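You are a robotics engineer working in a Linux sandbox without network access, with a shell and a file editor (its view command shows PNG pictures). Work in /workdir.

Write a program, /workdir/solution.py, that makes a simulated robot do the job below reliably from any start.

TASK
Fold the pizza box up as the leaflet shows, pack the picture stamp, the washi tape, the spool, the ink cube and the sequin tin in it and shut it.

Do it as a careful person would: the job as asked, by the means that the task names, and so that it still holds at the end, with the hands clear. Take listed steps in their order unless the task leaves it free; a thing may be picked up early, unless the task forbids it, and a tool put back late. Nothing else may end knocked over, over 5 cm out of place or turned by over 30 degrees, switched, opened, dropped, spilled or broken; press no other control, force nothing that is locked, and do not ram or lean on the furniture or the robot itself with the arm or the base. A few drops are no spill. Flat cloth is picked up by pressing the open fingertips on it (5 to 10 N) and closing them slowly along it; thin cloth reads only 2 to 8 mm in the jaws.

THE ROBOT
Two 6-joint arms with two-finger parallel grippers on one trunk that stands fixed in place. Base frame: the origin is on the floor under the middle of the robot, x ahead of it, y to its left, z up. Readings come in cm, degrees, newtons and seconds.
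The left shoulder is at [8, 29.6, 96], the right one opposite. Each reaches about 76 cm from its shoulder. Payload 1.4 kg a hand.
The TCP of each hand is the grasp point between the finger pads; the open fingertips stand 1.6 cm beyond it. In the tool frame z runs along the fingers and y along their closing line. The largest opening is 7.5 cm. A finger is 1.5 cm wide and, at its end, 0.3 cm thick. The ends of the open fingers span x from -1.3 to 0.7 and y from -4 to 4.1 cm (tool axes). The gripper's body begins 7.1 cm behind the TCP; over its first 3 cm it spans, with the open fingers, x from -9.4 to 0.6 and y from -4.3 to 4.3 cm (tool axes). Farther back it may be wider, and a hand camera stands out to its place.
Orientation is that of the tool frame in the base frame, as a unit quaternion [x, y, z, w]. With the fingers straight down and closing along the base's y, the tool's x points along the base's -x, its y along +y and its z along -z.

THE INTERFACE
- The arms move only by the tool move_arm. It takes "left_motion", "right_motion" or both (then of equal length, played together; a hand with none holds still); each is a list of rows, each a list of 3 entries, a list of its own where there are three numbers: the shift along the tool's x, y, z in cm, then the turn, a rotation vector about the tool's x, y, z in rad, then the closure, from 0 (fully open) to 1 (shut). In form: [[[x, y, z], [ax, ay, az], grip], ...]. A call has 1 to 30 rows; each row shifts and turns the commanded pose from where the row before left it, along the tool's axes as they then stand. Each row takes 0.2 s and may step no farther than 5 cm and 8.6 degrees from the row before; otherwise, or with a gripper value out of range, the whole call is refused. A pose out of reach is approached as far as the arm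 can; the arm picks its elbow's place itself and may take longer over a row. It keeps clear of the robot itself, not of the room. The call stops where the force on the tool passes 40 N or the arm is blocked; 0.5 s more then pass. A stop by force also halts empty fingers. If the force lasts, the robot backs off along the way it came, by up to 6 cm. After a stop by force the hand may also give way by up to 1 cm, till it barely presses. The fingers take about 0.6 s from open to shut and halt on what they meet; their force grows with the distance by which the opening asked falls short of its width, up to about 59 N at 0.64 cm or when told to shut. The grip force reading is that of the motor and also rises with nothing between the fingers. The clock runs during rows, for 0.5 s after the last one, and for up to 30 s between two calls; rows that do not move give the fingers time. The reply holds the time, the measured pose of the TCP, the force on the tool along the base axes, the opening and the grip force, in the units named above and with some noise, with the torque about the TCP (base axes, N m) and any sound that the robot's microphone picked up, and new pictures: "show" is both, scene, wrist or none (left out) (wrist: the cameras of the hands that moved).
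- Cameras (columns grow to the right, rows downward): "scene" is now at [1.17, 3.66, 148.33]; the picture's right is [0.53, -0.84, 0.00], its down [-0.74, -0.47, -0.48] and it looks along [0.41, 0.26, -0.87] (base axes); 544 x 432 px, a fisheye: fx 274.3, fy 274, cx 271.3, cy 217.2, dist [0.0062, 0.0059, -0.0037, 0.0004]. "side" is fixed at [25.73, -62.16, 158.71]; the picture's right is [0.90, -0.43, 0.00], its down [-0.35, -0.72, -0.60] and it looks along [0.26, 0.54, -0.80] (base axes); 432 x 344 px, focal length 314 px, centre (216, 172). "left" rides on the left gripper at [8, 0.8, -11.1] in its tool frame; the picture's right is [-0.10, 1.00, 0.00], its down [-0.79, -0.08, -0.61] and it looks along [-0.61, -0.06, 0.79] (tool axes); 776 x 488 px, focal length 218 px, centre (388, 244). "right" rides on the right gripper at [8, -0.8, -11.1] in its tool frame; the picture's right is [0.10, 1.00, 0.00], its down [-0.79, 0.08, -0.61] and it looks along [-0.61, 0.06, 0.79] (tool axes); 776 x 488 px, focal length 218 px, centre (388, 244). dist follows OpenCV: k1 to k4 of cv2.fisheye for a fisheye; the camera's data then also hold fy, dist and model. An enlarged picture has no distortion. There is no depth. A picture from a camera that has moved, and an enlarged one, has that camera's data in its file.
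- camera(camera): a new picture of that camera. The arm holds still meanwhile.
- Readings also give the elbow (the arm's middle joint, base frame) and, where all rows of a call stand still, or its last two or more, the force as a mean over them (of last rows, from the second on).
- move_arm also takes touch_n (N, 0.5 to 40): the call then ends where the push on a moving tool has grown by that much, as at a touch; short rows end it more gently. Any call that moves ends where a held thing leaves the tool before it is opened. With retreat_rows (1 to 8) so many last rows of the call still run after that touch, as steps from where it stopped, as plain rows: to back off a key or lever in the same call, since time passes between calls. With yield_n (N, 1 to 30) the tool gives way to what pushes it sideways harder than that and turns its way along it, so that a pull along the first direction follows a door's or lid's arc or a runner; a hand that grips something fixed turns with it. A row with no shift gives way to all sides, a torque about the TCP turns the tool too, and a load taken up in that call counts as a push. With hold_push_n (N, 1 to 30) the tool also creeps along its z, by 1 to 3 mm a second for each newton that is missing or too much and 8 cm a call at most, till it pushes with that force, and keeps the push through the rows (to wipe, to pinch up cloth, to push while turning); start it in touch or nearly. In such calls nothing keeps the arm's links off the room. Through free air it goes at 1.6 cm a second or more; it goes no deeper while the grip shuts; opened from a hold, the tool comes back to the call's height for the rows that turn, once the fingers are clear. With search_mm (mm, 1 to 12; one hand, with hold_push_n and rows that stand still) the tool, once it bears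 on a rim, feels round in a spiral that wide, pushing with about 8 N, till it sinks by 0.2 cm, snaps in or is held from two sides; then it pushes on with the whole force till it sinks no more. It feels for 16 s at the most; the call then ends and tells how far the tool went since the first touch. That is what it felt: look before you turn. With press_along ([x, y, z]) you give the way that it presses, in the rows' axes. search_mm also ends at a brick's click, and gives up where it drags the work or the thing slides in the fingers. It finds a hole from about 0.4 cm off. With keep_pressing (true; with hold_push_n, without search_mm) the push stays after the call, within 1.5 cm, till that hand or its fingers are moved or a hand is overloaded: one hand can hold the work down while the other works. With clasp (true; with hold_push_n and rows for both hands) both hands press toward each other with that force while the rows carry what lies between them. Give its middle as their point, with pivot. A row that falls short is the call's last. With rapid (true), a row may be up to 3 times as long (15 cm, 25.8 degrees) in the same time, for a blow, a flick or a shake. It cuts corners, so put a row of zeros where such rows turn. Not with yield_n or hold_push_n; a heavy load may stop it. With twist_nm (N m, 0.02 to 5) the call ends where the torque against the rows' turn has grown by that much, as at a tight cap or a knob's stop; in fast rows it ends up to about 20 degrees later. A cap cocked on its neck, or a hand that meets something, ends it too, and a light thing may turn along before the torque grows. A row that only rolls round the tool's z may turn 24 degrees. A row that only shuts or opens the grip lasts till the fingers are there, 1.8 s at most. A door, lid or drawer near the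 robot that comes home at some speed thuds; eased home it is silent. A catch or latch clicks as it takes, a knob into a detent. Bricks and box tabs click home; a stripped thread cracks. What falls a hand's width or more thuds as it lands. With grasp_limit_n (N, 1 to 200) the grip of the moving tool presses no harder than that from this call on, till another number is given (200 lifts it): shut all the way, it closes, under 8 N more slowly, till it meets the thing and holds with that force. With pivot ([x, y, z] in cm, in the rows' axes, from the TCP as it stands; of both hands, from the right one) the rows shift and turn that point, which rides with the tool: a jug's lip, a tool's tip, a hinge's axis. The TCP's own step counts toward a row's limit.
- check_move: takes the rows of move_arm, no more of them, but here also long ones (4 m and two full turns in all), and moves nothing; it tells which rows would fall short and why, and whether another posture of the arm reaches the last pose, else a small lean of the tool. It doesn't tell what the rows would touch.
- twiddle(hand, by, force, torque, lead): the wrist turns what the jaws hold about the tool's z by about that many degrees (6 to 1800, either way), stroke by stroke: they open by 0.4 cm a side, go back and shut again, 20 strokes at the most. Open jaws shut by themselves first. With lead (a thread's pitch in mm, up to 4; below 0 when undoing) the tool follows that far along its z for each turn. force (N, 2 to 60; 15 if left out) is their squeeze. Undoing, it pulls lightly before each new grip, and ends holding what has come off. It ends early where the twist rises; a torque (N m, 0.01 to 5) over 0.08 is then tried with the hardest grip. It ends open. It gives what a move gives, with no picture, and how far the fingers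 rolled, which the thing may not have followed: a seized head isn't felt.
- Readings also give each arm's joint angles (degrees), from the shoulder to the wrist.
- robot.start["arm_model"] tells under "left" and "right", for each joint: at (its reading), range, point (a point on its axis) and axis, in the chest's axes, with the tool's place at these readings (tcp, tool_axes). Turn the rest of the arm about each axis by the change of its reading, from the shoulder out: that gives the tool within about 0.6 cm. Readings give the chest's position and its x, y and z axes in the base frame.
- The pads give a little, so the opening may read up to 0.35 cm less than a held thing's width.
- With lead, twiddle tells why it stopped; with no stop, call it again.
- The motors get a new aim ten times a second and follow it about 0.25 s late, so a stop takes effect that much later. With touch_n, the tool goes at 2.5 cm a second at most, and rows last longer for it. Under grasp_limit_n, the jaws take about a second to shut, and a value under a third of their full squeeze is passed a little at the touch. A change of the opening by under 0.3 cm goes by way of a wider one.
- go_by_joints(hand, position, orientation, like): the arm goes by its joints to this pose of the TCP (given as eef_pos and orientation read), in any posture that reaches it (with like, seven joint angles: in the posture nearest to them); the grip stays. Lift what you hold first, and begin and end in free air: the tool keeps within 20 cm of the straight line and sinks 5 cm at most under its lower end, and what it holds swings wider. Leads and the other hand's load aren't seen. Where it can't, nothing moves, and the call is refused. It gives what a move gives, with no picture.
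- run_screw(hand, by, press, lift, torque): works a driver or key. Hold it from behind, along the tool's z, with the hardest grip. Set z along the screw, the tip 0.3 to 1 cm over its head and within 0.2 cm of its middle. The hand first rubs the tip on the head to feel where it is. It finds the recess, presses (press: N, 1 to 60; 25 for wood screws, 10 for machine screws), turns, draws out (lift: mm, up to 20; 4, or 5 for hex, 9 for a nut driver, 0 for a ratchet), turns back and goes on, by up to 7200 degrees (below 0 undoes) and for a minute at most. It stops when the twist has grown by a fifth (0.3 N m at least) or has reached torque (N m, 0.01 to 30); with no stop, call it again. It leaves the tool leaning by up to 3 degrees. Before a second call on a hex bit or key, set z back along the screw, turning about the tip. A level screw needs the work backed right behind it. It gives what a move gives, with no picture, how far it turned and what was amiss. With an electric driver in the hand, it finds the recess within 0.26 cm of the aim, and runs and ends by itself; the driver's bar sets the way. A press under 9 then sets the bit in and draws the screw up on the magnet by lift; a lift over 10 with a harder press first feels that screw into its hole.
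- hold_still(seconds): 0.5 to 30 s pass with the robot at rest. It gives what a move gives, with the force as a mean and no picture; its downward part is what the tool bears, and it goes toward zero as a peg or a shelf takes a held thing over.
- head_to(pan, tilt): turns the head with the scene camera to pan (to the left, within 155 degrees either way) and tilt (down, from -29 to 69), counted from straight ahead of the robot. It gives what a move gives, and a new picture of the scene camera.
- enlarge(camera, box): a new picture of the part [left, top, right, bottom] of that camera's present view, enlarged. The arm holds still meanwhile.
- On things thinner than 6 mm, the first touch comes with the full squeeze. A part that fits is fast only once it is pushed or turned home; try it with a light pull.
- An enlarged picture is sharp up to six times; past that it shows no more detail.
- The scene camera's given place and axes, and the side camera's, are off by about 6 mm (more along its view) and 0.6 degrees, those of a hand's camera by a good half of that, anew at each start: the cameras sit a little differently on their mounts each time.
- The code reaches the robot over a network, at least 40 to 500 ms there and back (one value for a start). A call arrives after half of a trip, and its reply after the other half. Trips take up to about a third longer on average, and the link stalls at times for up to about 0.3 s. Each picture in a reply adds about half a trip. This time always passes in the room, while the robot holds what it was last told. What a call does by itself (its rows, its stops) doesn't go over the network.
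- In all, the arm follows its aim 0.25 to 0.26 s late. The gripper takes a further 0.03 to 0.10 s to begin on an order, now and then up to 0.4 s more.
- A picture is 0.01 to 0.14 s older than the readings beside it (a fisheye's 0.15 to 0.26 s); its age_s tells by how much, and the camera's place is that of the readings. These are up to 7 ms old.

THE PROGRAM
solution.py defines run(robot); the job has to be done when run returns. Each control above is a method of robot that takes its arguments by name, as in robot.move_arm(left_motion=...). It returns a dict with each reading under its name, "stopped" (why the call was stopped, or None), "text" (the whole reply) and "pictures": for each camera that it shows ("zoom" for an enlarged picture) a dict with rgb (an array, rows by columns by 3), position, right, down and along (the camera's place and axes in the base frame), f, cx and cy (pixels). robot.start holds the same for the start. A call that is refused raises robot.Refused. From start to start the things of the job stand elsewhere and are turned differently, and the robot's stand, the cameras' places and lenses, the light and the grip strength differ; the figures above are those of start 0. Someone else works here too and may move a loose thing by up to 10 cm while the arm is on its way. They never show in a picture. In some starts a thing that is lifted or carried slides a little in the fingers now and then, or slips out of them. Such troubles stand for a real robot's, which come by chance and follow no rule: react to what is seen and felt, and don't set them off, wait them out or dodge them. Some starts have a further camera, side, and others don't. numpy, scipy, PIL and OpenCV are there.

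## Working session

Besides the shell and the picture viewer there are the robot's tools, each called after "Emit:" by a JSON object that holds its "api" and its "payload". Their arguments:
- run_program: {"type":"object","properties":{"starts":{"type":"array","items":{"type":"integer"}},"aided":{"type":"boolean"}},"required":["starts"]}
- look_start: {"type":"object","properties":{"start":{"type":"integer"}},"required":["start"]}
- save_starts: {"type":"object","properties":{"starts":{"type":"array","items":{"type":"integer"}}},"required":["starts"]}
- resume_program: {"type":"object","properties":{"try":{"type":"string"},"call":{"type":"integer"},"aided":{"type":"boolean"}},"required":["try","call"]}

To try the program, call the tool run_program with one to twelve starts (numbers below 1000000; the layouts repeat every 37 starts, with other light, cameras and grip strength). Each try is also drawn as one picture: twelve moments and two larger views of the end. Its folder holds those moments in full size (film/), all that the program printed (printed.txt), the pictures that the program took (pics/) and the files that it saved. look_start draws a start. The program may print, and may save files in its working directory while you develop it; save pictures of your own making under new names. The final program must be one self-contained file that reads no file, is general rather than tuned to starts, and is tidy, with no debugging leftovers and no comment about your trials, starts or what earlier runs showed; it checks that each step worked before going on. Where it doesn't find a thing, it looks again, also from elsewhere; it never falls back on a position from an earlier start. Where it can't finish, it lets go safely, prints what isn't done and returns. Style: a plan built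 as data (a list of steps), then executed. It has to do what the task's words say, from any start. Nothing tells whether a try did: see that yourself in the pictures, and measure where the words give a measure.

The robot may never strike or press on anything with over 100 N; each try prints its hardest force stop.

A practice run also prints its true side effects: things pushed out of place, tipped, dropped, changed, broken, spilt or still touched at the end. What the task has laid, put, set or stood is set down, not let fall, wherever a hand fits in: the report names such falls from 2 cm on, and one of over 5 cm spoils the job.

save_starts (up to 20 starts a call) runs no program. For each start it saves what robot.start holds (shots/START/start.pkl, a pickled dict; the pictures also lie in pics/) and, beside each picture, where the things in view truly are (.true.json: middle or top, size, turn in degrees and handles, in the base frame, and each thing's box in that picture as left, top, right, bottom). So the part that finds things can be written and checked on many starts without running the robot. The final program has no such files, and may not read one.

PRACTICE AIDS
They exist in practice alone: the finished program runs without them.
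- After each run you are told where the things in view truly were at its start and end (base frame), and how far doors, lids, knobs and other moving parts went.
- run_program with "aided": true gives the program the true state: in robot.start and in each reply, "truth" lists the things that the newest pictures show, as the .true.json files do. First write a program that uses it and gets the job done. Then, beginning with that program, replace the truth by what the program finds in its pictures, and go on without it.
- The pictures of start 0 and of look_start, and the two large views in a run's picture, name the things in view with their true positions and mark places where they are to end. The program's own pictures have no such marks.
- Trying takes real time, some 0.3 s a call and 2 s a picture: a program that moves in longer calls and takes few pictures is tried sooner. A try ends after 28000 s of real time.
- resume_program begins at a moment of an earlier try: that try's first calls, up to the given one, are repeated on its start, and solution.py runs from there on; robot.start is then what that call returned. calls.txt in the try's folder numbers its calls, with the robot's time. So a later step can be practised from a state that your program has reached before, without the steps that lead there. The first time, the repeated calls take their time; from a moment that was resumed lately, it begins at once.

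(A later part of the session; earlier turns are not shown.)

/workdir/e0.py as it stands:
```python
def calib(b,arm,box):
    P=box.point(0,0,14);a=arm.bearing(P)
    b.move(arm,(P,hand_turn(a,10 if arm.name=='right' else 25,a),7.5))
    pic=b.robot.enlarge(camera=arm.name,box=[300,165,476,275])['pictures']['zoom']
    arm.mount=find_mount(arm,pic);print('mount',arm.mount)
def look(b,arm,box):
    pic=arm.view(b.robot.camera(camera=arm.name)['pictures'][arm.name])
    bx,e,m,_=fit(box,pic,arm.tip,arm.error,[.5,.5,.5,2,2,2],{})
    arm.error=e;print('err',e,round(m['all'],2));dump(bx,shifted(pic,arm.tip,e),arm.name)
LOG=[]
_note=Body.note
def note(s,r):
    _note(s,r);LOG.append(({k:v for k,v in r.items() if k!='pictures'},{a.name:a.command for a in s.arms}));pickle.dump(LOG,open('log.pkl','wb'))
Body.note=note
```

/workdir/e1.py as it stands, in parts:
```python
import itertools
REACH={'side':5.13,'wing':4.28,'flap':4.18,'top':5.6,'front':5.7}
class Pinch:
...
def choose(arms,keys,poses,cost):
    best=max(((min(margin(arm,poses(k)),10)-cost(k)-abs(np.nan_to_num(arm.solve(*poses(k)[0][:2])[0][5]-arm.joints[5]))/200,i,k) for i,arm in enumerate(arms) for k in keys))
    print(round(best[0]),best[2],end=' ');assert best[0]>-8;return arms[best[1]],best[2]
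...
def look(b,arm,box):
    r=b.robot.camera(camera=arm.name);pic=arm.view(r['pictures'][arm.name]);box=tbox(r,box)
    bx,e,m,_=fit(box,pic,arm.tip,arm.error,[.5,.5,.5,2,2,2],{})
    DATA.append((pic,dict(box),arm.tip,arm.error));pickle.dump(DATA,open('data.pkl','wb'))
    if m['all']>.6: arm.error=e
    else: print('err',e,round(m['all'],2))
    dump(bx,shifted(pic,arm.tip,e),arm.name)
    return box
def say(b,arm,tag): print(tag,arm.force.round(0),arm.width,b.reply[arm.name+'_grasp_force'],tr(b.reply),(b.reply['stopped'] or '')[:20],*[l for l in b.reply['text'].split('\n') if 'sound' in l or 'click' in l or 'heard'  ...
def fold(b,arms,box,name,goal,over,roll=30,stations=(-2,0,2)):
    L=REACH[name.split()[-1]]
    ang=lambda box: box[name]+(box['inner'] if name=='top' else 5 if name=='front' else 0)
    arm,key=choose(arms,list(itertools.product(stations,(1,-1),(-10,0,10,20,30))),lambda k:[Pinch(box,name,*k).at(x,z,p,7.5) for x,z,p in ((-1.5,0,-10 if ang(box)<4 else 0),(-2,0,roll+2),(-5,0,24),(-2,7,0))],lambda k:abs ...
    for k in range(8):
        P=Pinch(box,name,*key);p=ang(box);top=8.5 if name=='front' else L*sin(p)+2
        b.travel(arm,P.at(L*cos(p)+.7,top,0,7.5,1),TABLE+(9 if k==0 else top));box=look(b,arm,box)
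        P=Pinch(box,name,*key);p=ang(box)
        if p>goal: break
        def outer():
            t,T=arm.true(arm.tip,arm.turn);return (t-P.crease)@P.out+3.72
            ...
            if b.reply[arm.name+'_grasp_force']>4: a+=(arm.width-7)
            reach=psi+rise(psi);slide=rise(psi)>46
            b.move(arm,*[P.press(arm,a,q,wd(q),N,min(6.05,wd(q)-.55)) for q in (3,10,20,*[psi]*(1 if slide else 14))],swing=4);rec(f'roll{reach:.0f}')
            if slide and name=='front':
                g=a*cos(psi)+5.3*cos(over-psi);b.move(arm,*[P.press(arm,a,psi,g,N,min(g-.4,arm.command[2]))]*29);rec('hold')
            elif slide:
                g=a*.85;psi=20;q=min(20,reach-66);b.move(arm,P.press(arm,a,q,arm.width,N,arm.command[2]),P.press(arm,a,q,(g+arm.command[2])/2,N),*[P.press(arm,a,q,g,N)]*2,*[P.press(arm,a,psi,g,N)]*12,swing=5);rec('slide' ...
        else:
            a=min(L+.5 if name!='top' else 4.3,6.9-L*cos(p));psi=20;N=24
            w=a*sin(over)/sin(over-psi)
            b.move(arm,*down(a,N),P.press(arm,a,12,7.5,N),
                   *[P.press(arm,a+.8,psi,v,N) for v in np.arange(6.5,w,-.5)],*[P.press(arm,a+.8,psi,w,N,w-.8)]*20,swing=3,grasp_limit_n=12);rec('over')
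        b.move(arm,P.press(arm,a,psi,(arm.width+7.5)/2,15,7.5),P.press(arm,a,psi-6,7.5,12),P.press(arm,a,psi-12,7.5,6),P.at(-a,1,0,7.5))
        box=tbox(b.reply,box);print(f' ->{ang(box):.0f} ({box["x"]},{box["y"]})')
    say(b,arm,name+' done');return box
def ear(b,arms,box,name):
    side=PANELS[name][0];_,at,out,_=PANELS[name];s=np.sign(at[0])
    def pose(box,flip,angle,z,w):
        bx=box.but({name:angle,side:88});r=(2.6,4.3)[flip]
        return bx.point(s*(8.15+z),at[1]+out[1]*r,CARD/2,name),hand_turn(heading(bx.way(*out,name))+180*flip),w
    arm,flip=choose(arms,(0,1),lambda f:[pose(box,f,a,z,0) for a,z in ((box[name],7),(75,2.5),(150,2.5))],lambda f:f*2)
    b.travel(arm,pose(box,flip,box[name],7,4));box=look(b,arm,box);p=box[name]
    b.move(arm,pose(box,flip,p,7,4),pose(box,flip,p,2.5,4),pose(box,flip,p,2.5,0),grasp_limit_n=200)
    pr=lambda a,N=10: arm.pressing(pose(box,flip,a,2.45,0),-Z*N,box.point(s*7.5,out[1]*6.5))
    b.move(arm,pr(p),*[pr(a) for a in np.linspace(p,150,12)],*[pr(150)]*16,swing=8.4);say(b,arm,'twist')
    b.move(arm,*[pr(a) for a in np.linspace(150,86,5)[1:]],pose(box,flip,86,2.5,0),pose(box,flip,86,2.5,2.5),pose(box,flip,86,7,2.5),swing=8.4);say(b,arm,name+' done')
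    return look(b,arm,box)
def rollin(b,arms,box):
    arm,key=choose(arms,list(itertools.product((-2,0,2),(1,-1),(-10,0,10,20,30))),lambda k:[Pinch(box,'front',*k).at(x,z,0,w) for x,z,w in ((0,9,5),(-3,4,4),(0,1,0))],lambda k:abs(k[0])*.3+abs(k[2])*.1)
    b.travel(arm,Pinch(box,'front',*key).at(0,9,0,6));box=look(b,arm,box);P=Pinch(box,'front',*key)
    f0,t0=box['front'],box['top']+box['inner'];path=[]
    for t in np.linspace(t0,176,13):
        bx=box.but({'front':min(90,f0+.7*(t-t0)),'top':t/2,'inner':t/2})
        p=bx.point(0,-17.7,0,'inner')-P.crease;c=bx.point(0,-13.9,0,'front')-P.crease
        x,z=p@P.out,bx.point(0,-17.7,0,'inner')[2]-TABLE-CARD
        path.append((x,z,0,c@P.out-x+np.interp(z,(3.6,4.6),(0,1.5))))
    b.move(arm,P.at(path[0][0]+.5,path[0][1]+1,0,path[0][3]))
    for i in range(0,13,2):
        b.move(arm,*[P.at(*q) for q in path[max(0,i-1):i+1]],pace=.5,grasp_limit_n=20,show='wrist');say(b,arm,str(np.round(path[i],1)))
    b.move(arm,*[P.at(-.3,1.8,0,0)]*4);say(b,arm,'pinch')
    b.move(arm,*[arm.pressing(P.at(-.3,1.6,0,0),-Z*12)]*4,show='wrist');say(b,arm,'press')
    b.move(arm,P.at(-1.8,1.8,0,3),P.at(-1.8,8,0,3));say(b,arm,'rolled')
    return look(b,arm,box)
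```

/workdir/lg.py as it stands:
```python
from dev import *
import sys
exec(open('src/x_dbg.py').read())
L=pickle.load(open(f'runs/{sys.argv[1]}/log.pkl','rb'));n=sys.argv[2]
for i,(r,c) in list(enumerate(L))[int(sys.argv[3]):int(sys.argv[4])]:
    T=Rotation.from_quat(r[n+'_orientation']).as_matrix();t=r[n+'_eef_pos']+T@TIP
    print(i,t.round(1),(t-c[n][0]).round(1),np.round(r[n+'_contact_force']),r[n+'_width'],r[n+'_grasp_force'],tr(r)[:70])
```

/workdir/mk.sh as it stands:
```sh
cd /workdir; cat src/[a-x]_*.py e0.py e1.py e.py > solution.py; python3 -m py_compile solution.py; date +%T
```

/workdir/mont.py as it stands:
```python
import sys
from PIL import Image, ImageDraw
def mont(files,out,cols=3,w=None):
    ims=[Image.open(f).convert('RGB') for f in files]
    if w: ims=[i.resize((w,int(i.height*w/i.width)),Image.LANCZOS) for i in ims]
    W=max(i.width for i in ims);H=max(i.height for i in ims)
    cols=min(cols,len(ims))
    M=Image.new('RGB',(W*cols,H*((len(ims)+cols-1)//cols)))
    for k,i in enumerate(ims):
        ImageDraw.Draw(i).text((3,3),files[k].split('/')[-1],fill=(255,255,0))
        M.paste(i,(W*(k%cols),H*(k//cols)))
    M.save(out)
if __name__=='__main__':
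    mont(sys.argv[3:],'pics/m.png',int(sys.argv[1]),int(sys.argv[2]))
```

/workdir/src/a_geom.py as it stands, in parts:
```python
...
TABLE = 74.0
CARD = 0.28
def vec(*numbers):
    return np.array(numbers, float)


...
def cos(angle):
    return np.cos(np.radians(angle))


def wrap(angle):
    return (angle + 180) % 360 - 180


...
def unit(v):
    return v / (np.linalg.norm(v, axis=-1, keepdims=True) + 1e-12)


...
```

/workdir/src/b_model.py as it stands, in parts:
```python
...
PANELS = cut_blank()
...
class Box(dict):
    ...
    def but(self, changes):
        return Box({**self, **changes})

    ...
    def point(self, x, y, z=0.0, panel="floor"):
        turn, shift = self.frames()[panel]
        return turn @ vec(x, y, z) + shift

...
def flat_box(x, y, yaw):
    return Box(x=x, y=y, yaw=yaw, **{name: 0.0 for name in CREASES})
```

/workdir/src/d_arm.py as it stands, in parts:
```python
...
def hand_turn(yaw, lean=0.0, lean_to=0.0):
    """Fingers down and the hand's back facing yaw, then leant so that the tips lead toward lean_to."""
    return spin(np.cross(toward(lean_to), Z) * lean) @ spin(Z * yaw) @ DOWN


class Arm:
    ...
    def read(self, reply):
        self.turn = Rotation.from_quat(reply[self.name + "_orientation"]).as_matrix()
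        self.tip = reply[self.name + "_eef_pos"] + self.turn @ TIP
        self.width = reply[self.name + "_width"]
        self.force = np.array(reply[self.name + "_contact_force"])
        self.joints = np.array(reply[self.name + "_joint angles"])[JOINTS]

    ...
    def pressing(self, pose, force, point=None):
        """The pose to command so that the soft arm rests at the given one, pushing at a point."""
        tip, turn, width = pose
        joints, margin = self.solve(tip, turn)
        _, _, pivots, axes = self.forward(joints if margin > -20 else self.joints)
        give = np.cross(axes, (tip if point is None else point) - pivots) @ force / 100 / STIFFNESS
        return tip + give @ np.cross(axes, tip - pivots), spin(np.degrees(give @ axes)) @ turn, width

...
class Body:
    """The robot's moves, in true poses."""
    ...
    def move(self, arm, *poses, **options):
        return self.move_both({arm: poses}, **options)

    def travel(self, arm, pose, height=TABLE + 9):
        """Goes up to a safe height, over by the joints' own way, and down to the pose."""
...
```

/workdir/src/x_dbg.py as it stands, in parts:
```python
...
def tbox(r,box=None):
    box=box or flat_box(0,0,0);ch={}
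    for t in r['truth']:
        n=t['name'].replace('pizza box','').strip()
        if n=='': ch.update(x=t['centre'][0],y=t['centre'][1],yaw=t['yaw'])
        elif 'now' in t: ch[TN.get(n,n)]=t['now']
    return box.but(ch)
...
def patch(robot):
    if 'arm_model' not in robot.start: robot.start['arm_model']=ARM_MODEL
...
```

```bash
cd /workdir; head -5 runs/028_start8/printed.txt; python3 lg.py 028_start8 right 11 24; tail -22 runs/028_start8/calls.txt | tr '\n' ';'
```

```text
mount [ 0.32 -0.06 -0.39]
slide [ 0.1 -4.1  0.1] [1. 4. 9.] 7.47 0.1 39.4,-13.7,178 
slide [-0.1 -3.4  0. ] [ 2.  8. 18.] 7.42 0.1 39.3,-16.7,176 
slide [-0.5  0.  -0.1] [ 1. -0. 10.] 7.46 0.0 39.3,-16.8,176 
10 (0, -1, 0)  [bite 21 N19 w4.9 S0] ->20 (39.0,-19.1)
11 [ 38.2 -22.6  75.2] [-0.2 -0.  -0. ] [ 6.  2. -2.] 7.47 0.1 39.3,-16.8,176
12 [40.7 -0.2 76.4] [0.2 0.1 0.1] [-6. -3.  2.] 7.47 0.1 39.3,-16.8,176
13 [40.1 -1.3 74.7] [0.1 1.  0. ] [7. 7. 1.] 7.47 0.1 39.3,-16.8,176
14 [40.1 -1.6 74.6] [ 0.1  1.  -0. ] [3. 6. 2.] 7.47 0.1 39.3,-16.9,176
15 [39.7 -1.3 73.9] [-0.9 -0.5  1.9] [ 2. -1. 28.] 7.46 0.0 39.3,-16.9,176
16 [39.7 -1.3 73.9] [-0.9 -0.4  1.9] [ 4.  1. 27.] 7.16 15.3 39.3,-16.9,176
17 [40.1 -2.2 75.9] [0.8 3.1 3.3] [ 2.  4. 19.] 4.91 0.1 39.2,-17.4,176; inner wall 20; wall top 2
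18 [40.  -1.3 75.6] [-0.1  0.1  0.2] [-6. -4.  0.] 7.5 0.1 39.0,-19.1,176; inner wall 20
19 [39.7 -3.1 78.4] [-0.1  0.  -0. ] [ 4.  3. -1.] 7.5 0.1 39.0,-19.1,176; inner wall 20
20 [39.8 -3.5 74.2] [-0.5 -0.2  1.5] [-1. -2. 24.] 6.81 13.1 39.0,-19.1,176; inner wall 20
21 [39.9 -4.4 76.2] [0.6 2.8 3.4] [-0.  1. 21.] 5.13 0.0 39.0,-19.1,176; inner wall 35
22 [39.7 -3.2 75.5] [-0.1  0.1 -0. ] [-7. -5.  2.] 7.46 0.1 38.9,-19.5,177; inner wall 35
23 [39.4 -4.3 79.7] [-0.   0.  -0.1] [ 6.  4. -0.] 7.46 0.0 38.9,-19.5,177; inner wall 35
99 203.0 s camera;100 210.3 s move_arm;101 210.4 s camera;102 212.6 s move_arm;103 219.2 s move_arm;104 221.9 s move_arm;105 225.1 s move_arm;106 225.2 s camera;107 229.7 s move_arm;108 229.8 s camera;109 232.2 s move_arm;110 238.8 s move_arm;111 241.5 s move_arm;112 244.7 s move_arm;113 244.9 s camera;114 248.1 s move_arm;115 248.2 s camera;116 250.6 s move_arm;117 257.3 s move_arm;118 259.9 s move_arm;119 263.2 s move_arm;120 263.3 s camera;
```

```bash
cd /workdir
python3 lg.py 028_start8 right 24 29; grep -h "top" runs/02[0-6]*/printed.txt | head -12
```

```text
24 [39.6 -4.9 74.1] [-0.5 -0.5  1.3] [ 5.  2. 23.] 6.36 0.8 38.9,-19.5,177; inner wall 46; wall top 3
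25 [39.6 -6.2 75.5] [0.4 2.  2.3] [ 1. -4. 25.] 4.88 0.1 38.8,-19.5,176; inner wall 85; wall top 11
26 [39.5 -7.1 74.6] [0.3 2.2 1.9] [ 2.  0. 23.] 2.15 4.0 38.8,-19.5,176; inner wall 130; wall top 10
27 [39.7 -4.6 75.6] [ 0. -0. -0.] [-7. -5.  1.] 7.52 0.0 38.8,-19.5,176; inner wall 69
28 [39.6 -6.9 81.6] [-0.1  0.1 -0.3] [ 5.  2. -2.] 7.52 0.1 38.8,-19.5,176; inner wall 69
10 (0, -1, 0) top roll [ 2. -1.  2.] 5.35 0.0 0.0 
10 (0, -1, 0) top roll [ 2.  2. -1.] 5.32 0.2 -0.0 
top roll [ 1.  2. 19.] 5.25 6.1 14.4 
right hand would fall short: row 17, 18, 19, 20, 21, 22, 23, 24, 25, 26 (row 17: the arm would meet the robot's body; short by 1.1 cm and 0.0 degrees; no clear posture reaches the last pose from here) dict_keys(['stopped', 'text', 'right hand would fall short', 'truth', 'pictures'])
```

```bash
cd /workdir
python3 - <<'EOF'
s=open('e1.py').read()
s=s.replace("'top':5.6,'front':5.7}","'inner':4.93,'front':5.9}").replace("(box['inner'] if name=='top' else 5 if name=='front' else 0)","(box['top'] if name=='inner' else 0)").replace("name!='top' else 4.3","name!='inner' else 4.5")
s=s.replace("box.point(s*7.5,out[1]*6.5)","box.point(s*7.5,out[1]*np.interp(a,(0,70),(7,1.5)))")
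s+='''def slide(b,arm,box,d,N=10):
    c=box.point(0,0,CARD);T=hand_turn(box['yaw']-180,0)
    b.travel(arm,(c+Z*7,T,3),TABLE+8);box=look(b,arm,box);d=d+unit(d)*1.7
    b.move(arm,(c+Z*.3,T,3),*[arm.pressing((c+d*s,T,3),-Z*N) for s in (0,0,.5,1,1)],pace=.8)
    b.move(arm,(c+d-unit(d)*1.7+Z*.3,T,3),(c+d-unit(d)*1.7+Z*7,T,3));say(b,arm,'slid');return tbox(b.reply,box)
def resume(robot,**known):
    patch(robot);b=Body(robot);b.right.mount=vec(.32,-.06,-.39);b.left.mount=vec(-.03,.52,-.08)
    return b,tbox(robot.start,flat_box(0,0,0).but({k.replace('_',' '):v for k,v in known.items()}))
'''
open('e1.py','w').write(s)
EOF
cat > e.py <<'EOF'
def run(robot):
    b,box=resume(robot);arm=b.right
    box=look(b,arm,box);box=slide(b,arm,box,vec(-4,-3,0))
    for n in ('left back ear','left front ear'): box=ear(b,[arm],box,n)
    box=fold(b,[arm],box,'inner',84,160,roll=20,stations=(0,))
    box=fold(b,[arm],box,'front',50,98,roll=32,stations=(0,))
    if box['front']>45: box=rollin(b,[arm],box)
EOF
sh mk.sh
```

```text
14:24:49
```

Emit:
{"api": "resume_program", "payload": {"try": "028_start8", "call": 120, "aided": true}}

```text
start 8: the program crashed; ended at 287 s after 11 calls; force stops 0; side effects: none; picture: runs/029_start8/film.png
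truly, at the start (base frame, cm): pizza box middle [39.3, -10.4, 74.1], turned 179.0 degrees; picture stamp middle [46.9, 28.5, 75.9], turned -79.0 degrees; pizza box inside top [39.3, -10.6, 74.3], turned 179.0 degrees; washi tape middle [56.1, 29.5, 75.7], turned -85.0 degrees; spool middle [52.2, 21.7, 76.3], turned -85.0 degrees; ink cube middle [42.6, 20.6, 75.8], turned -94.0 degrees; sequin tin middle [37.8, 27.6, 75.9], turned -85.0 degrees; pizza box right side middle [28.6, -10.2, 74.1], turned to -0.0 degrees (shut 90.0, open 0.0); pizza box right front ear middle [28.9, 1.1, 74.1], turned to -0.0 degrees (shut 90.0, open 0.0); pizza box front wall middle [39.6, 0.8, 74.1], turned to -0.0 degrees (shut 90.0, open 0.0); pizza box wall top middle [39.6, 3.7, 74.1], turned to -0.0 degrees (shut 90.0, open 0.0); pizza box right back ear middle [28.4, -21.4, 74.1], turned to 0.0 degrees (shut 90.0, open 0.0); pizza box inner wall middle [39.7, 6.6, 74.1], turned to -0.0 degrees (shut 90.0, open 0.0); pizza box back wall middle [39.1, -21.6, 74.1], turned to -0.0 degrees (shut 90.0, open 0.0); pizza box left side middle [50.0, -10.6, 74.1], turned to -0.0 degrees (shut 90.0, open 0.0); pizza box left front ear middle [50.3, 0.6, 74.1], turned to -0.0 degrees (shut 90.0, open 0.0)
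truly, at the end (base frame, cm): pizza box middle [37.6, -19.7, 74.1], turned 163.0 degrees; picture stamp middle [46.9, 28.5, 75.9], turned -79.0 degrees; pizza box inside top [37.6, -19.9, 74.3], turned 163.0 degrees; washi tape middle [56.1, 29.5, 75.7], turned -85.0 degrees; spool middle [52.2, 21.7, 76.3], turned -85.0 degrees; ink cube middle [42.6, 20.6, 75.8], turned -94.0 degrees; sequin tin middle [37.8, 27.6, 75.9], turned -85.0 degrees; pizza box left back ear middle [40.9, -29.5, 77.3], turned to 87.5 degrees (shut 90.0, open 0.0); pizza box back wall middle [34.4, -30.5, 74.2], turned to 0.0 degrees (shut 90.0, open 0.0); pizza box right back ear middle [29.4, -26.2, 77.3], turned to 84.3 degrees (shut 90.0, open 0.0); pizza box left side middle [46.0, -22.3, 76.6], turned to 76.3 degrees (shut 90.0, open 0.0); pizza box lid middle [31.3, -40.7, 74.2], turned to -0.0 degrees (shut 90.0, open 0.0); pizza box right side middle [29.2, -17.2, 76.6], turned to 75.6 degrees (shut 90.0, open 0.0); pizza box left lid wing middle [40.4, -43.8, 74.2], turned to 0.1 degrees (shut 90.0, open 0.0); pizza box right front ear middle [34.4, -9.8, 77.3], turned to 85.6 degrees (shut 90.0, open 0.0); pizza box right lid wing middle [21.9, -38.2, 74.2], turned to 0.3 degrees (shut 90.0, open 0.0)
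truly, parts that move: pizza box right side turns from 90 (shut) to 0 (open) degrees: -0 at the start, -0 to 134.4 on the way, 75.6 at the end; pizza box right front ear turns from 90 (shut) to 0 (open) degrees: -0 at the start, -0.6 to 150.3 on the way, 85.6 at the end; pizza box front wall turns from 90 (shut) to 0 (open) degrees: -0 at the start, -0.1 to 1.2 on the way, 0.4 at the end; pizza box wall top turns from 90 (shut) to 0 (open) degrees: -0 at the start, -0 to 10.8 on the way, 0.7 at the end; pizza box right back ear turns from 90 (shut) to 0 (open) degrees: 0 at the start, -2.4 to 148 on the way, 84.3 at the end; pizza box inner wall turns from 90 (shut) to 0 (open) degrees: -0 at the start, -0 to 130.5 on the way, 68.2 at the end; pizza box back wall turns from 90 (shut) to 0 (open) degrees: -0 at the start, -1.2 to 11 on the way, 0 at the end; pizza box left side turns from 90 (shut) to 0 (open) degrees: -0 at the start, -0 to 135 on the way, 76.3 at the end
slid [-0.  0. -3.] 2.99 0.0 37.4,-19.8,161; Lbear 69; Lside 76; Rbear 84; Rfear 86; Rside 76 
8 1 twist [-1.  4. 14.] 0.23 53.7 37.4,-19.8,165 t11; Lbear 152; Lside 85; Rbear 84; Rfear 86; Rside 76; bwall 11 
left back ear done [ 1.  0. -3.] 2.52 0.1 37.6,-19.7,163; Lbear 88; Lside 76; Rbear 84; Rfear 86; Rside 76 
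-13 1 Traceback (most recent call last):
  File "<frozen runpy>", line 203, in _run_module_as_main
  File "<frozen runpy>", line 88, in _run_code
  File "solution.py", line 630, in run
    for n in ('left back ear','left front ear'): box=ear(b,[arm],box,n)
                                                     ~~~^^^^^^^^^^^^^^^
  File "solution.py", line 596, in ear
    arm,flip=choose(arms,(0,1),lambda f:[pose(box,f,a,z,0) for a,z in ((box[name],7),(75,2.5),(150,2.5))],lambda f:f*2)
             ~~~~~~^^^^^^^^^^^^^^^^^^^^^^^^^^^^^^^^^^^^^^^^^^^^^^^^^^^^^^^^^^^^^^^^^^^^^^^^^^^^^^^^^^^^^^^^^^^^^^^^^^^^
  File "solution.py", line 534, in choose
    print(round(best[0]),best[2],end=' ');assert best[0]>-8;return arms[best[1]],best[2]
                                                 ^^^^^^^^^^
AssertionError
```

```bash
cd /workdir
cat >> e1.py <<'EOF'
def carry(b,arms,box,goal,name='right side'):
    _,at,out,_=PANELS[name]
    def pose(box,flip,pitch,z,w,side=88):
        P=Pinch(box,name,0,flip,pitch);return P.at(3*cos(side),z,side-90,w)
    side=box[name]
    arm,key=choose(arms,list(itertools.product((1,-1),(0,15,30))),lambda k:[pose(bx,*k,z,0,side) for bx in (box,box.but(goal)) for z in (3,7)],lambda k:k[1]*.1)
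    b.travel(arm,pose(box,*key,7,4,side));box=look(b,arm,box)
    mid=lambda s: box.but({k:box[k]+s*wrap(goal[k]-box[k]) for k in goal})
    b.move(arm,pose(box,*key,7,4,side),pose(box,*key,3,4,side),pose(box,*key,3,0,side),*[pose(mid(s),*key,3,0,side) for s in np.linspace(0,1,6)],*[pose(mid(1),*key,z,w,side) for z,w in ((3,0),(3,4),(7,4))],grasp_limit_n=200,pace=2,swing=6)
    say(b,arm,'carried');return tbox(b.reply,box)
EOF
cat > e.py <<'EOF'
def run(robot):
    b,box=resume(robot,inner=68);arm=b.right
    box=look(b,arm,box);box=carry(b,[arm],box,dict(x=40,y=-21,yaw=188))
    for n in ('left front ear',): box=ear(b,[arm],box,n)
    box=fold(b,[arm],box,'inner',84,160,roll=20,stations=(0,))
    box=fold(b,[arm],box,'front',50,98,roll=32,stations=(0,))
    if box['front']>45: box=rollin(b,[arm],box)
EOF
sh mk.sh; tail -3 runs/029_start8/calls.txt
```

```text
14:30:23
129 283.2 s move_arm
130 286.5 s move_arm
131 286.6 s camera
```

Emit:
{"api": "resume_program", "payload": {"try": "029_start8", "call": 131, "aided": true}}

```text
start 8: the program ran to its end; ended at 419 s after 63 calls; force stops 1, the hardest at 48 N; side effects: none; picture: runs/030_start8/film.png
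truly, at the start (base frame, cm): pizza box middle [39.3, -10.4, 74.1], turned 179.0 degrees; picture stamp middle [46.9, 28.5, 75.9], turned -79.0 degrees; pizza box inside top [39.3, -10.6, 74.3], turned 179.0 degrees; washi tape middle [56.1, 29.5, 75.7], turned -85.0 degrees; spool middle [52.2, 21.7, 76.3], turned -85.0 degrees; ink cube middle [42.6, 20.6, 75.8], turned -94.0 degrees; sequin tin middle [37.8, 27.6, 75.9], turned -85.0 degrees; pizza box right side middle [28.6, -10.2, 74.1], turned to -0.0 degrees (shut 90.0, open 0.0); pizza box right front ear middle [28.9, 1.1, 74.1], turned to -0.0 degrees (shut 90.0, open 0.0); pizza box front wall middle [39.6, 0.8, 74.1], turned to -0.0 degrees (shut 90.0, open 0.0); pizza box wall top middle [39.6, 3.7, 74.1], turned to -0.0 degrees (shut 90.0, open 0.0); pizza box right back ear middle [28.4, -21.4, 74.1], turned to 0.0 degrees (shut 90.0, open 0.0); pizza box inner wall middle [39.7, 6.6, 74.1], turned to -0.0 degrees (shut 90.0, open 0.0); pizza box back wall middle [39.1, -21.6, 74.1], turned to -0.0 degrees (shut 90.0, open 0.0); pizza box left side middle [50.0, -10.6, 74.1], turned to -0.0 degrees (shut 90.0, open 0.0); pizza box left front ear middle [50.3, 0.6, 74.1], turned to -0.0 degrees (shut 90.0, open 0.0)
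truly, at the end (base frame, cm): pizza box middle [44.7, -26.6, 74.1], turned -152.0 degrees; picture stamp middle [46.9, 28.5, 75.9], turned -79.0 degrees; pizza box inside top [44.8, -26.8, 74.3], turned -152.0 degrees; washi tape middle [56.1, 29.5, 75.7], turned -85.0 degrees; spool middle [52.2, 21.7, 76.3], turned -85.0 degrees; ink cube middle [42.6, 20.6, 75.8], turned -94.0 degrees; sequin tin middle [37.8, 27.6, 75.9], turned -85.0 degrees; pizza box inner wall middle [40.0, -18.0, 80.3], turned to 90.7 degrees (shut 90.0, open 0.0); pizza box wall top middle [39.1, -16.2, 78.6], turned to 1.5 degrees (shut 90.0, open 0.0); pizza box front wall middle [39.9, -17.7, 76.3], turned to 55.0 degrees (shut 90.0, open 0.0); pizza box left front ear middle [45.8, -16.0, 77.3], turned to 79.9 degrees (shut 90.0, open 0.0); pizza box right front ear middle [35.4, -21.9, 77.3], turned to 86.0 degrees (shut 90.0, open 0.0); pizza box left side middle [52.4, -22.5, 76.6], turned to 76.5 degrees (shut 90.0, open 0.0); pizza box right side middle [36.9, -30.8, 76.6], turned to 75.9 degrees (shut 90.0, open 0.0); pizza box left back ear middle [53.9, -31.3, 77.3], turned to 86.7 degrees (shut 90.0, open 0.0); pizza box right back ear middle [43.4, -37.1, 77.3], turned to 83.6 degrees (shut 90.0, open 0.0)
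truly, parts that move: pizza box right side turns from 90 (shut) to 0 (open) degrees: -0 at the start, -0 to 83.7 on the way, 75.9 at the end; pizza box right front ear turns from 90 (shut) to 0 (open) degrees: -0 at the start, -0 to 129.4 on the way, 86 at the end; pizza box front wall turns from 90 (shut) to 0 (open) degrees: -0 at the start, -0 to 97.2 on the way, 55 at the end; pizza box wall top turns from 90 (shut) to 0 (open) degrees: -0 at the start, -0.4 to 11.2 on the way, 1.5 at the end; pizza box right back ear turns from 90 (shut) to 0 (open) degrees: 0 at the start, 0 to 84.5 on the way, 83.6 at the end; pizza box inner wall turns from 90 (shut) to 0 (open) degrees: -0 at the start, -0 to 154.9 on the way, 90.7 at the end; pizza box back wall turns from 90 (shut) to 0 (open) degrees: -0 at the start, -0.5 to 11 on the way, 0 at the end; pizza box left side turns from 90 (shut) to 0 (open) degrees: -0 at the start, -0 to 88.7 on the way, 76.5 at the end
10 (-1, 0) carried [ 1. -1. -2.] 4.0 0.1 39.9,-21.4,-173; Lbear 87; Lside 76; Rbear 84; Rfear 86; Rside 75; inner wall 68 
7 1 twist [-2.  0.  5.] 0.21 52.8 43.5,-23.8,-152; Lbear 87; Lfear 127; Lside 88; Rfear 86; Rside 75; inner wall 68 
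left front ear done [ 8.  4. -1.] 2.52 0.0 43.6,-23.8,-152; Lbear 87; Lfear 65; Lside 76; Rbear 84; Rfear 86; Rside 75; inner wall 68 
10 (0, -1, 0)  [over 166 N20 w1.9 S10] ->90 (43.5,-23.8)
inner done [ 2.  1. -0.] 7.5 0.1 43.5,-23.8,-152; Lbear 87; Lfear 72; Lside 75; Rbear 84; Rfear 86; Rside 75; inner wall 90 
10 (0, -1, 0)  [bite 30 N23 w5.5 S4] ->9 (44.3,-25.5)
 [roll47 20 N8 w6.2 S1 STOP] ->20 (44.6,-26.2)
 [roll60 65 N30 w6.2 S3] ->32 (44.6,-26.3)
 [roll77 84 N29 w5.4 S0] ->34 (44.7,-26.5)
 [roll80 83 N23 w5.1 S0] [hold 97 N22 w3.6 S2] ->54 (44.7,-26.6)
front done [ 2.  2. -1.] 7.48 0.2 44.7,-26.6,-152; Lbear 87; Lfear 75; Lside 72; Rbear 84; Rfear 86; Rside 72; fwall 54; inner wall 73 
10 (0, -1, 0) [1.  7.3 0.  3.6] [-4. -1.  1.] 3.61 0.0 44.7,-26.6,-152; Lbear 87; Lfear 75; Lside 72; Rbear 84; Rfear 86; Rside 72; fwall 54; inner wall 78 
[-1.2  6.5  0.   4.9] [-3.  0.  2.] 4.91 0.1 44.9,-27.1,-152; Lbear 87; Lfear 77; Lside 71; Rbear 84; Rfear 86; Rside 72; fwall 58; inner wall 95; wall top 2 
[-2.7  5.1  0.   5.4] [-0. -0. 10.] 5.39 1.1 44.9,-27.1,-152; Lbear 87; Lfear 110; Lside 72; Rbear 84; Rfear 105; Rside 74; fwall 79; inner wall 93; wall top 2 
[-3.3  3.5  0.   3.5] [-0.  1. 19.] 4.27 16.3 44.8,-26.9,-152; Lbear 87; Lfear 135; Lside 83; Rbear 84; Rfear 129; Rside 83; fwall 94; inner wall 93 
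[-2.7  2.7  0.   2.9] [ 2.  1. 29.] 4.25 15.9 44.8,-26.9,-152; Lbear 87; Lfear 135; Lside 83; Rbear 84; Rfear 129; Rside 83; fwall 94; inner wall 95 
[-1.9  2.1  0.   2.1] [ 2.  0. 34.] 4.27 15.9 44.8,-26.9,-152; Lbear 87; Lfear 136; Lside 83; Rbear 84; Rfear 129; Rside 83; fwall 94; inner wall 95 
[-1.   1.8  0.   1.2] [ 4.  0. 36.] 4.27 16.4 44.8,-26.9,-152; Lbear 87; Lfear 136; Lside 84; Rbear 84; Rfear 129; Rside 83; fwall 93; inner wall 96 
pinch [ 1. -1. 35.] 4.27 17.1 44.8,-26.9,-152; Lbear 87; Lfear 136; Lside 84; Rbear 84; Rfear 129; Rside 84; fwall 93; inner wall 96 
press [1. 0. 9.] 5.32 0.5 44.7,-27.8,-151; Lbear 87; Lfear 125; Lside 83; Rbear 84; Rfear 126; Rside 84; fwall 91; inner wall 95; wall top 2 stopped in row 2 (ri
rolled [ 6.  2. -1.] 2.97 0.1 44.7,-26.6,-152; Lbear 87; Lfear 80; Lside 76; Rbear 84; Rfear 86; Rside 76; fwall 55; inner wall 91
```

```bash
cd /workdir && cat v.py; ls runs/030_start8/pics | grep png | tail -14; grep -n camera runs/030_start8/calls.txt | tail -14 | tr '\n' ';'
```

```text
import sys,glob,os
from PIL import Image, ImageDraw
# v.py cam cols crop(l,t,r,b|0) scale [idx...]   newest run unless RUN set
run=os.environ.get('RUN'); run=sorted(glob.glob(f'runs/{run}_*' if run else 'runs/*'),key=os.path.getmtime)[-1]
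fs=[f for c in sys.argv[1].split(',') for f in glob.glob(f'{run}/pics/*_{c}.png') if '/000_' not in f]
fs.sort(key=lambda f:int(os.path.basename(f).split('_')[0]))
print(run,len(fs))
if len(sys.argv)>5: fs=[fs[int(i)] for i in sys.argv[5:]]
ims=[Image.open(f).convert('RGB') for f in fs]
if sys.argv[3]!='0': ims=[i.crop(tuple(map(int,sys.argv[3].split(',')))) if i.width>700 else i for i in ims]
w=int(sys.argv[4]); ims=[i.resize((w,i.height*w//i.width),Image.LANCZOS) for i in ims]
cols=min(int(sys.argv[2]),len(ims));H=max(i.height for i in ims)
M=Image.new('RGB',(w*cols,H*((len(ims)+cols-1)//cols)))
for k,i in enumerate(ims):
    ImageDraw.Draw(i).text((3,3),os.path.basename(fs[k]),fill=(255,255,0)); M.paste(i,(w*(k%cols),H*(k//cols)))
M.save('pics/m.png')
202_right.png
207_right.png
214_right.png
221_right.png
223_right.png
225_right.png
226_right.png
227_right.png
228_right.png
229_right.png
230_right.png
231_right.png
233_right.png
236_right.png
132:132 286.8 s camera;134:134 290.5 s camera;137:137 300.9 s camera;142:142 315.8 s camera;144:144 318.1 s camera;149:149 331.5 s camera;151:151 333.1 s camera;158:158 353.3 s camera;163:163 362.4 s camera;168:168 373.2 s camera;174:174 384.9 s camera;180:180 400.3 s camera;182:182 402.4 s camera;194:194 418.5 s camera;
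```

```bash
cd /workdir && python3 v.py right 2 130,60,650,400 520 -10 -8 -7 -6
```

```text
runs/030_start8 23
```

View /workdir/pics/m.png

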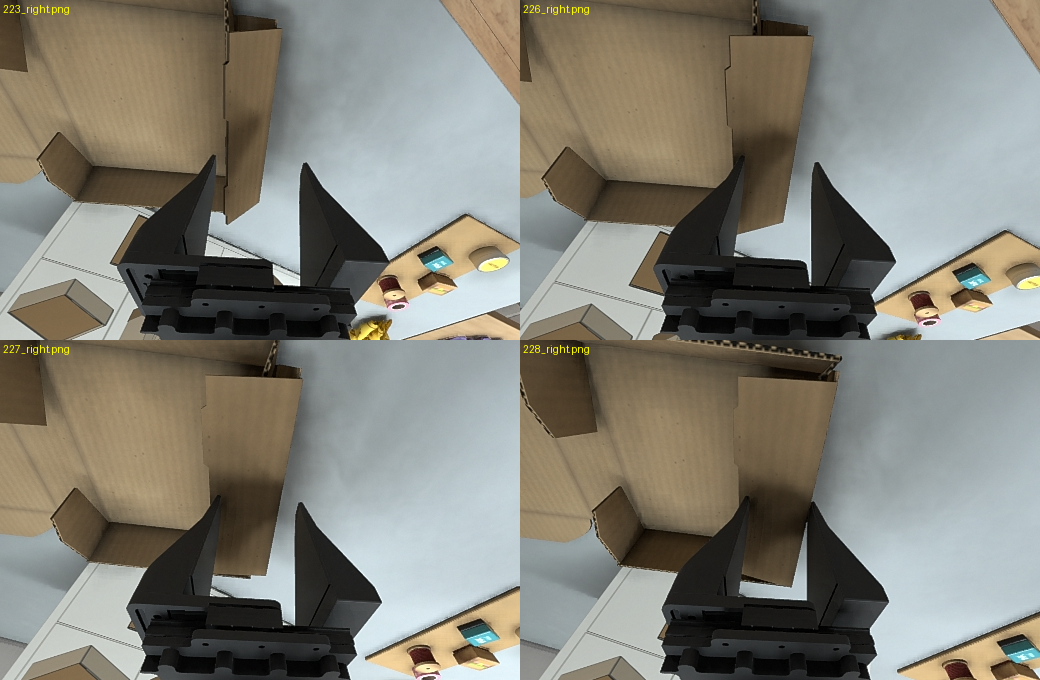

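```bash
cd /workdir
python3 - <<'EOF'
s=open('e1.py').read()
i=s.index("    f0,t0=box['front']");j=s.index('def slide(')
s=s[:i]+'''    f0=box['front']
    def tip(f,t,shift):
        bx=box.but({'front':f,'top':0,'inner':t});p=bx.point(0,-14.44-r,0,'inner')
        x=(p-P.crease)@P.out;c=(bx.point(0,-14.44,0,'top')-P.crease)@P.out
        return x-shift,p[2]-TABLE-CARD,0,c-x+np.interp(f+t,(190,205),(.8,.1))
    go=lambda *qs,**k: (b.move(arm,*[P.at(*tip(*q)) for q in qs],pace=.5,grasp_limit_n=20,**k),say2(b,arm,str(np.round(qs[-1]))))
    x,z,_,w=tip(f0,80,0);b.move(arm,P.at(x,z+1,0,w))
    fs=np.linspace(f0,90,7);qs=[(f,th,extra*(f-f0)/(90-f0)) for f in fs]
    go(*qs[:3]);go(*qs[3:5]);go(*qs[5:]);go((90,th+8,extra+.5));go((90,th+16,extra+.8),show='wrist')
    bx=tbox(b.reply,box)
    if max(bx['left front ear'],bx['right front ear'])>112:
        b.move(arm,P.at(*tip(f0,60,extra)));return look(b,arm,box)
    for t in (120,135,150,165,176): go((90,t,extra+1),show='wrist')
    s=extra+1
    b.move(arm,*[P.at(-.3-s,2.2,0,0)]*4);say2(b,arm,'pinch')
    b.move(arm,*[arm.pressing(P.at(-.3-s,2,0,0),-Z*12)]*4,show='wrist');say2(b,arm,'press')
    b.move(arm,P.at(-1.8-s,2.2,0,3),P.at(-1.8-s,2.2,0,3),show='wrist');say2(b,arm,'rolled')
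    return None
def say2(b,arm,tag):
    x=tbox(b.reply);print(tag,arm.force.round(0),arm.width,b.reply[arm.name+'_grasp_force'],'fti',*[round(x[k]) for k in ('front','top','inner')],'ears',*[round(x[k]) for k in ('left front ear','right front ear','left side','right side')],x['x'],x['y'],(b.reply['stopped'] or '')[:20],*[l for l in b.reply['text'].split('\\n') if 'sound' in l or 'click' in l or 'heard' in l])
'''+s[j:]
s=s.replace("def rollin(b,arms,box):","def rollin(b,arms,box,r=3.3,th=90,extra=2):")
open('e1.py','w').write(s)
EOF
cat > e.py <<'EOF'
def run(robot):
    b,box=resume(robot,inner=73);arm=b.right
    box=look(b,arm,box)
    for k in ((3.3,90,2),(2.5,84,2),(3.3,100,0)):
        box=rollin(b,[arm],box,*k)
        if box is None: break
EOF
sh mk.sh
```

```text
14:39:56
```

Emit:
{"api": "resume_program", "payload": {"try": "030_start8", "call": 182, "aided": true}}

```text
start 8: the program ran to its end; ended at 424 s after 17 calls; force stops 2, the hardest at 54 N; side effects: swap box inner is still touched; picture: runs/031_start8/film.png
truly, at the start (base frame, cm): pizza box middle [39.3, -10.4, 74.1], turned 179.0 degrees; picture stamp middle [46.9, 28.5, 75.9], turned -79.0 degrees; pizza box inside top [39.3, -10.6, 74.3], turned 179.0 degrees; washi tape middle [56.1, 29.5, 75.7], turned -85.0 degrees; spool middle [52.2, 21.7, 76.3], turned -85.0 degrees; ink cube middle [42.6, 20.6, 75.8], turned -94.0 degrees; sequin tin middle [37.8, 27.6, 75.9], turned -85.0 degrees; pizza box right side middle [28.6, -10.2, 74.1], turned to -0.0 degrees (shut 90.0, open 0.0); pizza box right front ear middle [28.9, 1.1, 74.1], turned to -0.0 degrees (shut 90.0, open 0.0); pizza box front wall middle [39.6, 0.8, 74.1], turned to -0.0 degrees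 (shut 90.0, open 0.0); pizza box wall top middle [39.6, 3.7, 74.1], turned to -0.0 degrees (shut 90.0, open 0.0); pizza box right back ear middle [28.4, -21.4, 74.1], turned to 0.0 degrees (shut 90.0, open 0.0); pizza box inner wall middle [39.7, 6.6, 74.1], turned to -0.0 degrees (shut 90.0, open 0.0); pizza box back wall middle [39.1, -21.6, 74.1], turned to -0.0 degrees (shut 90.0, open 0.0); pizza box left side middle [50.0, -10.6, 74.1], turned to -0.0 degrees (shut 90.0, open 0.0); pizza box left front ear middle [50.3, 0.6, 74.1], turned to -0.0 degrees (shut 90.0, open 0.0)
truly, at the end (base frame, cm): pizza box middle [44.0, -26.8, 74.1], turned -151.0 degrees; picture stamp middle [46.9, 28.5, 75.9], turned -79.0 degrees; pizza box inside top [44.1, -27.0, 74.3], turned -151.0 degrees; washi tape middle [56.1, 29.5, 75.7], turned -85.0 degrees; spool middle [52.2, 21.7, 76.3], turned -85.0 degrees; ink cube middle [42.6, 20.6, 75.8], turned -94.0 degrees; sequin tin middle [37.8, 27.6, 75.9], turned -85.0 degrees; pizza box inner wall middle [41.0, -21.5, 79.5], turned to 94.8 degrees (shut 90.0, open 0.0); pizza box wall top middle [39.8, -19.3, 79.6], turned to 4.0 degrees (shut 90.0, open 0.0); pizza box front wall middle [39.7, -19.3, 76.7], turned to 90.3 degrees (shut 90.0, open 0.0); pizza box right front ear middle [35.5, -24.0, 76.9], turned to 124.7 degrees (shut 90.0, open 0.0); pizza box left front ear middle [46.3, -18.2, 76.9], turned to 132.5 degrees (shut 90.0, open 0.0); pizza box right side middle [36.6, -30.9, 76.7], turned to 84.1 degrees (shut 90.0, open 0.0); pizza box left side middle [51.3, -22.7, 76.7], turned to 84.8 degrees (shut 90.0, open 0.0); pizza box right back ear middle [43.3, -37.1, 77.0], turned to 83.6 degrees (shut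 90.0, open 0.0); pizza box left back ear middle [53.0, -31.5, 76.9], turned to 86.7 degrees (shut 90.0, open 0.0)
truly, parts that move: pizza box right side turns from 90 (shut) to 0 (open) degrees: -0 at the start, -0 to 86.1 on the way, 84.1 at the end; pizza box right front ear turns from 90 (shut) to 0 (open) degrees: -0 at the start, -0 to 133.4 on the way, 124.7 at the end; pizza box front wall turns from 90 (shut) to 0 (open) degrees: -0 at the start, -0 to 97.2 on the way, 90.3 at the end; pizza box wall top turns from 90 (shut) to 0 (open) degrees: -0 at the start, -0.4 to 11.2 on the way, 4 at the end; pizza box right back ear turns from 90 (shut) to 0 (open) degrees: 0 at the start, 0 to 84.3 on the way, 83.6 at the end; pizza box inner wall turns from 90 (shut) to 0 (open) degrees: -0 at the start, -0 to 154.9 on the way, 94.8 at the end; pizza box back wall turns from 90 (shut) to 0 (open) degrees: -0 at the start, -0.3 to -0 on the way, 0 at the end; pizza box left side turns from 90 (shut) to 0 (open) degrees: -0 at the start, -0 to 88.7 on the way, 84.8 at the end
10 (0, -1, 0) [66. 90.  1.] [-4. -0.  0.] 3.87 0.0 fti 43 1 89 ears 72 86 72 72 44.7 -26.6 
[78. 90.  1.] [3. 1. 0.] 4.16 0.0 fti 49 1 94 ears 72 86 72 72 44.7 -26.6 
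[90. 90.  2.] [-6.  0.  6.] 4.15 0.8 fti 59 1 96 ears 83 86 70 72 44.7 -26.6 
[90. 98.  2.] [-1.  2. 13.] 4.15 0.6 fti 62 1 96 ears 88 86 70 72 44.7 -26.6 
[ 90. 106.   3.] [ 3.  2. 22.] 4.02 0.1 fti 65 1 96 ears 93 89 70 72 44.7 -26.6 
[ 90 120   3] [ 3. -3. 18.] 3.11 0.1 fti 91 1 96 ears 136 130 83 83 44.7 -26.6 
[ 90 135   3] [ 4. -2. 24.] 2.56 0.0 fti 93 2 95 ears 140 133 86 85 44.7 -26.6 
[ 90 150   3] [ 5. -1. 30.] 2.01 0.1 fti 93 3 95 ears 140 133 86 85 44.7 -26.6 
[ 90 165   3] [ 6. -1. 34.] 1.16 0.0 fti 92 4 94 ears 140 133 86 86 44.7 -26.6 
[ 90 176   3] [ 7. -0. 35.] 0.68 0.1 fti 92 5 93 ears 140 133 86 86 44.7 -26.6 
pinch [ 2.  1. 37.] 0.0 1.6 fti 92 6 92 ears 140 133 87 86 44.7 -26.6 
press [ 0.  1. 15.] 0.0 0.0 fti 92 4 94 ears 139 132 87 86 44.5 -26.7 stopped in row 2 (ri
rolled [-0. -2. 12.] 3.0 0.1 fti 90 4 95 ears 132 124 85 84 44.0 -26.8 stopped in row 2 (ri
```

```bash
cd /workdir && python3 lg.py 031_start8 right 0 9; python3 lg.py 030_start8 right -13 -6;  python3 mont.py 2 600 runs/031_start8/002_right.jpg $(ls runs/031_start8/pics/*right.png | tail -8 | head -1)
```

```text
0 [ 38.8 -16.4  83.3] [-0.1 -0.1 -0.1] [ 3. -1.  0.] 6.06 0.2 44.7,-26.6,-152; Lbear 87; Lfear 75; Lside 72; Rbear 84; Rfear 86; Rsi
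1 [ 38.8 -16.6  82.4] [-0.3 -0.1 -0. ] [4. 1. 1.] 5.09 0.1 44.7,-26.6,-152; Lbear 87; Lfear 74; Lside 72; Rbear 84; Rfear 86; Rsi
2 [ 40.  -18.2  81. ] [-0.1  0.1 -0.1] [-4. -0.  0.] 3.87 0.0 44.7,-26.6,-152; Lbear 87; Lfear 72; Lside 72; Rbear 84; Rfear 86; Rsi
3 [ 40.7 -20.   80.6] [-0.3  0.  -0.2] [3. 1. 0.] 4.16 0.0 44.7,-26.6,-152; Lbear 87; Lfear 72; Lside 72; Rbear 84; Rfear 86; Rsi
4 [ 41.4 -21.2  80.4] [-0.5  0.5  0.2] [-6.  0.  6.] 4.15 0.8 44.7,-26.6,-152; Lbear 87; Lfear 83; Lside 70; Rbear 84; Rfear 86; Rsi
5 [ 41.5 -21.5  80.3] [-0.6  0.6  0.6] [-1.  2. 13.] 4.15 0.6 44.7,-26.6,-152; Lbear 87; Lfear 88; Lside 70; Rbear 84; Rfear 86; Rsi
6 [ 41.6 -21.8  80.2] [-0.7  0.7  0.9] [ 3.  2. 22.] 4.02 0.1 44.7,-26.6,-152; Lbear 87; Lfear 93; Lside 70; Rbear 84; Rfear 89; Rsi
7 [ 42.6 -23.4  79.4] [ 0.2 -0.7  0.8] [ 3. -3. 18.] 3.11 0.1 44.7,-26.6,-152; Lbear 87; Lfear 136; Lside 83; Rbear 84; Rfear 130; R
8 [ 42.3 -23.3  79.1] [-0.  -0.8  1.2] [ 4. -2. 24.] 2.56 0.0 44.7,-26.6,-152; Lbear 87; Lfear 140; Lside 86; Rbear 84; Rfear 133; R
36 [ 40.3 -18.7  83. ] [0.1 0.  0.2] [ 2.  2. -1.] 7.48 0.2 44.7,-26.6,-152; Lbear 87; Lfear 75; Lside 72; Rbear 84; Rfear 86; Rsi
37 [ 39.1 -16.6  83.6] [ 0.1 -0.2  0.2] [-6. -2.  0.] 6.41 0.0 44.7,-26.6,-152; Lbear 87; Lfear 75; Lside 72; Rbear 84; Rfear 86; Rsi
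38 [ 38.6 -16.3  82.8] [-0.2 -0.3  0.2] [4. 2. 1.] 4.4 0.0 44.7,-26.6,-152; Lbear 87; Lfear 75; Lside 72; Rbear 84; Rfear 86; Rsi
39 [ 38.9 -16.5  81.8] [-0.1 -0.1  0.1] [-4. -1.  1.] 3.61 0.0 44.7,-26.6,-152; Lbear 87; Lfear 75; Lside 72; Rbear 84; Rfear 86; Rsi
40 [ 39.6 -18.   81.1] [-0.1 -0.2  0.2] [-3.  0.  2.] 4.91 0.1 44.9,-27.1,-152; Lbear 87; Lfear 77; Lside 71; Rbear 84; Rfear 86; Rsi
41 [ 40.6 -19.7  80.1] [ 0.2 -0.8  0.7] [-0. -0. 10.] 5.39 1.1 44.9,-27.1,-152; Lbear 87; Lfear 110; Lside 72; Rbear 84; Rfear 105; R
42 [ 41.4 -21.4  78.9] [ 0.3 -1.1  1.1] [-0.  1. 19.] 4.27 16.3 44.8,-26.9,-152; Lbear 87; Lfear 135; Lside 83; Rbear 84; Rfear 129; R
```

View /workdir/pics/m.png

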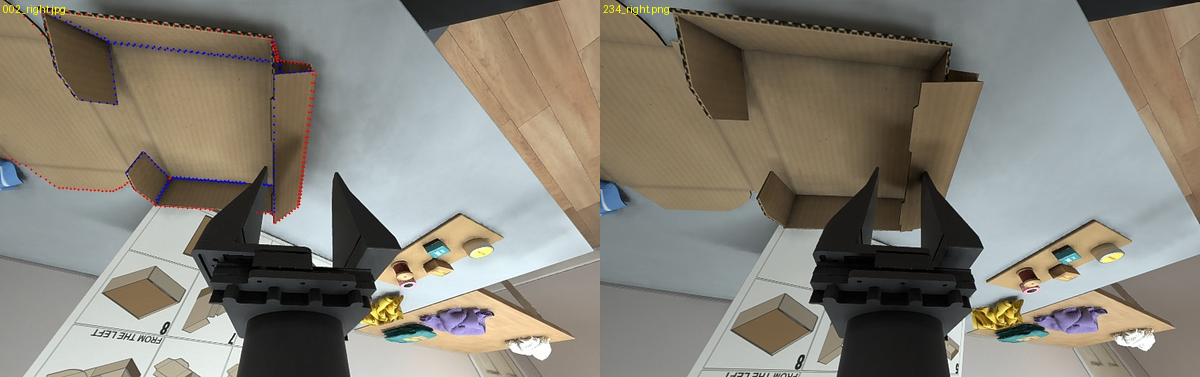

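```bash
cd /workdir && python3 - <<'EOF'
s=open('e1.py').read()
s=s.replace("b.travel(arm,Pinch(box,'front',*key).at(0,9,0,6))","b.travel(arm,Pinch(box,'front',*key).at(2.8,10,0,3.1))").replace("tip(f0,80,0);b.move(arm,P.at(x,z+1,0,w))","tip(f0,box['inner'],0);b.move(arm,P.at(x+.5,z+.7,0,w),P.at(x,z,0,w))")
s=s.replace("    if max(bx['left front ear'],bx['right front ear'])>112:","    if max(bx['left front ear'],bx['right front ear'])>115 or bx['front']<75:")
open('e1.py','w').write(s)
EOF
sh mk.sh
```

```text
14:46:20
```

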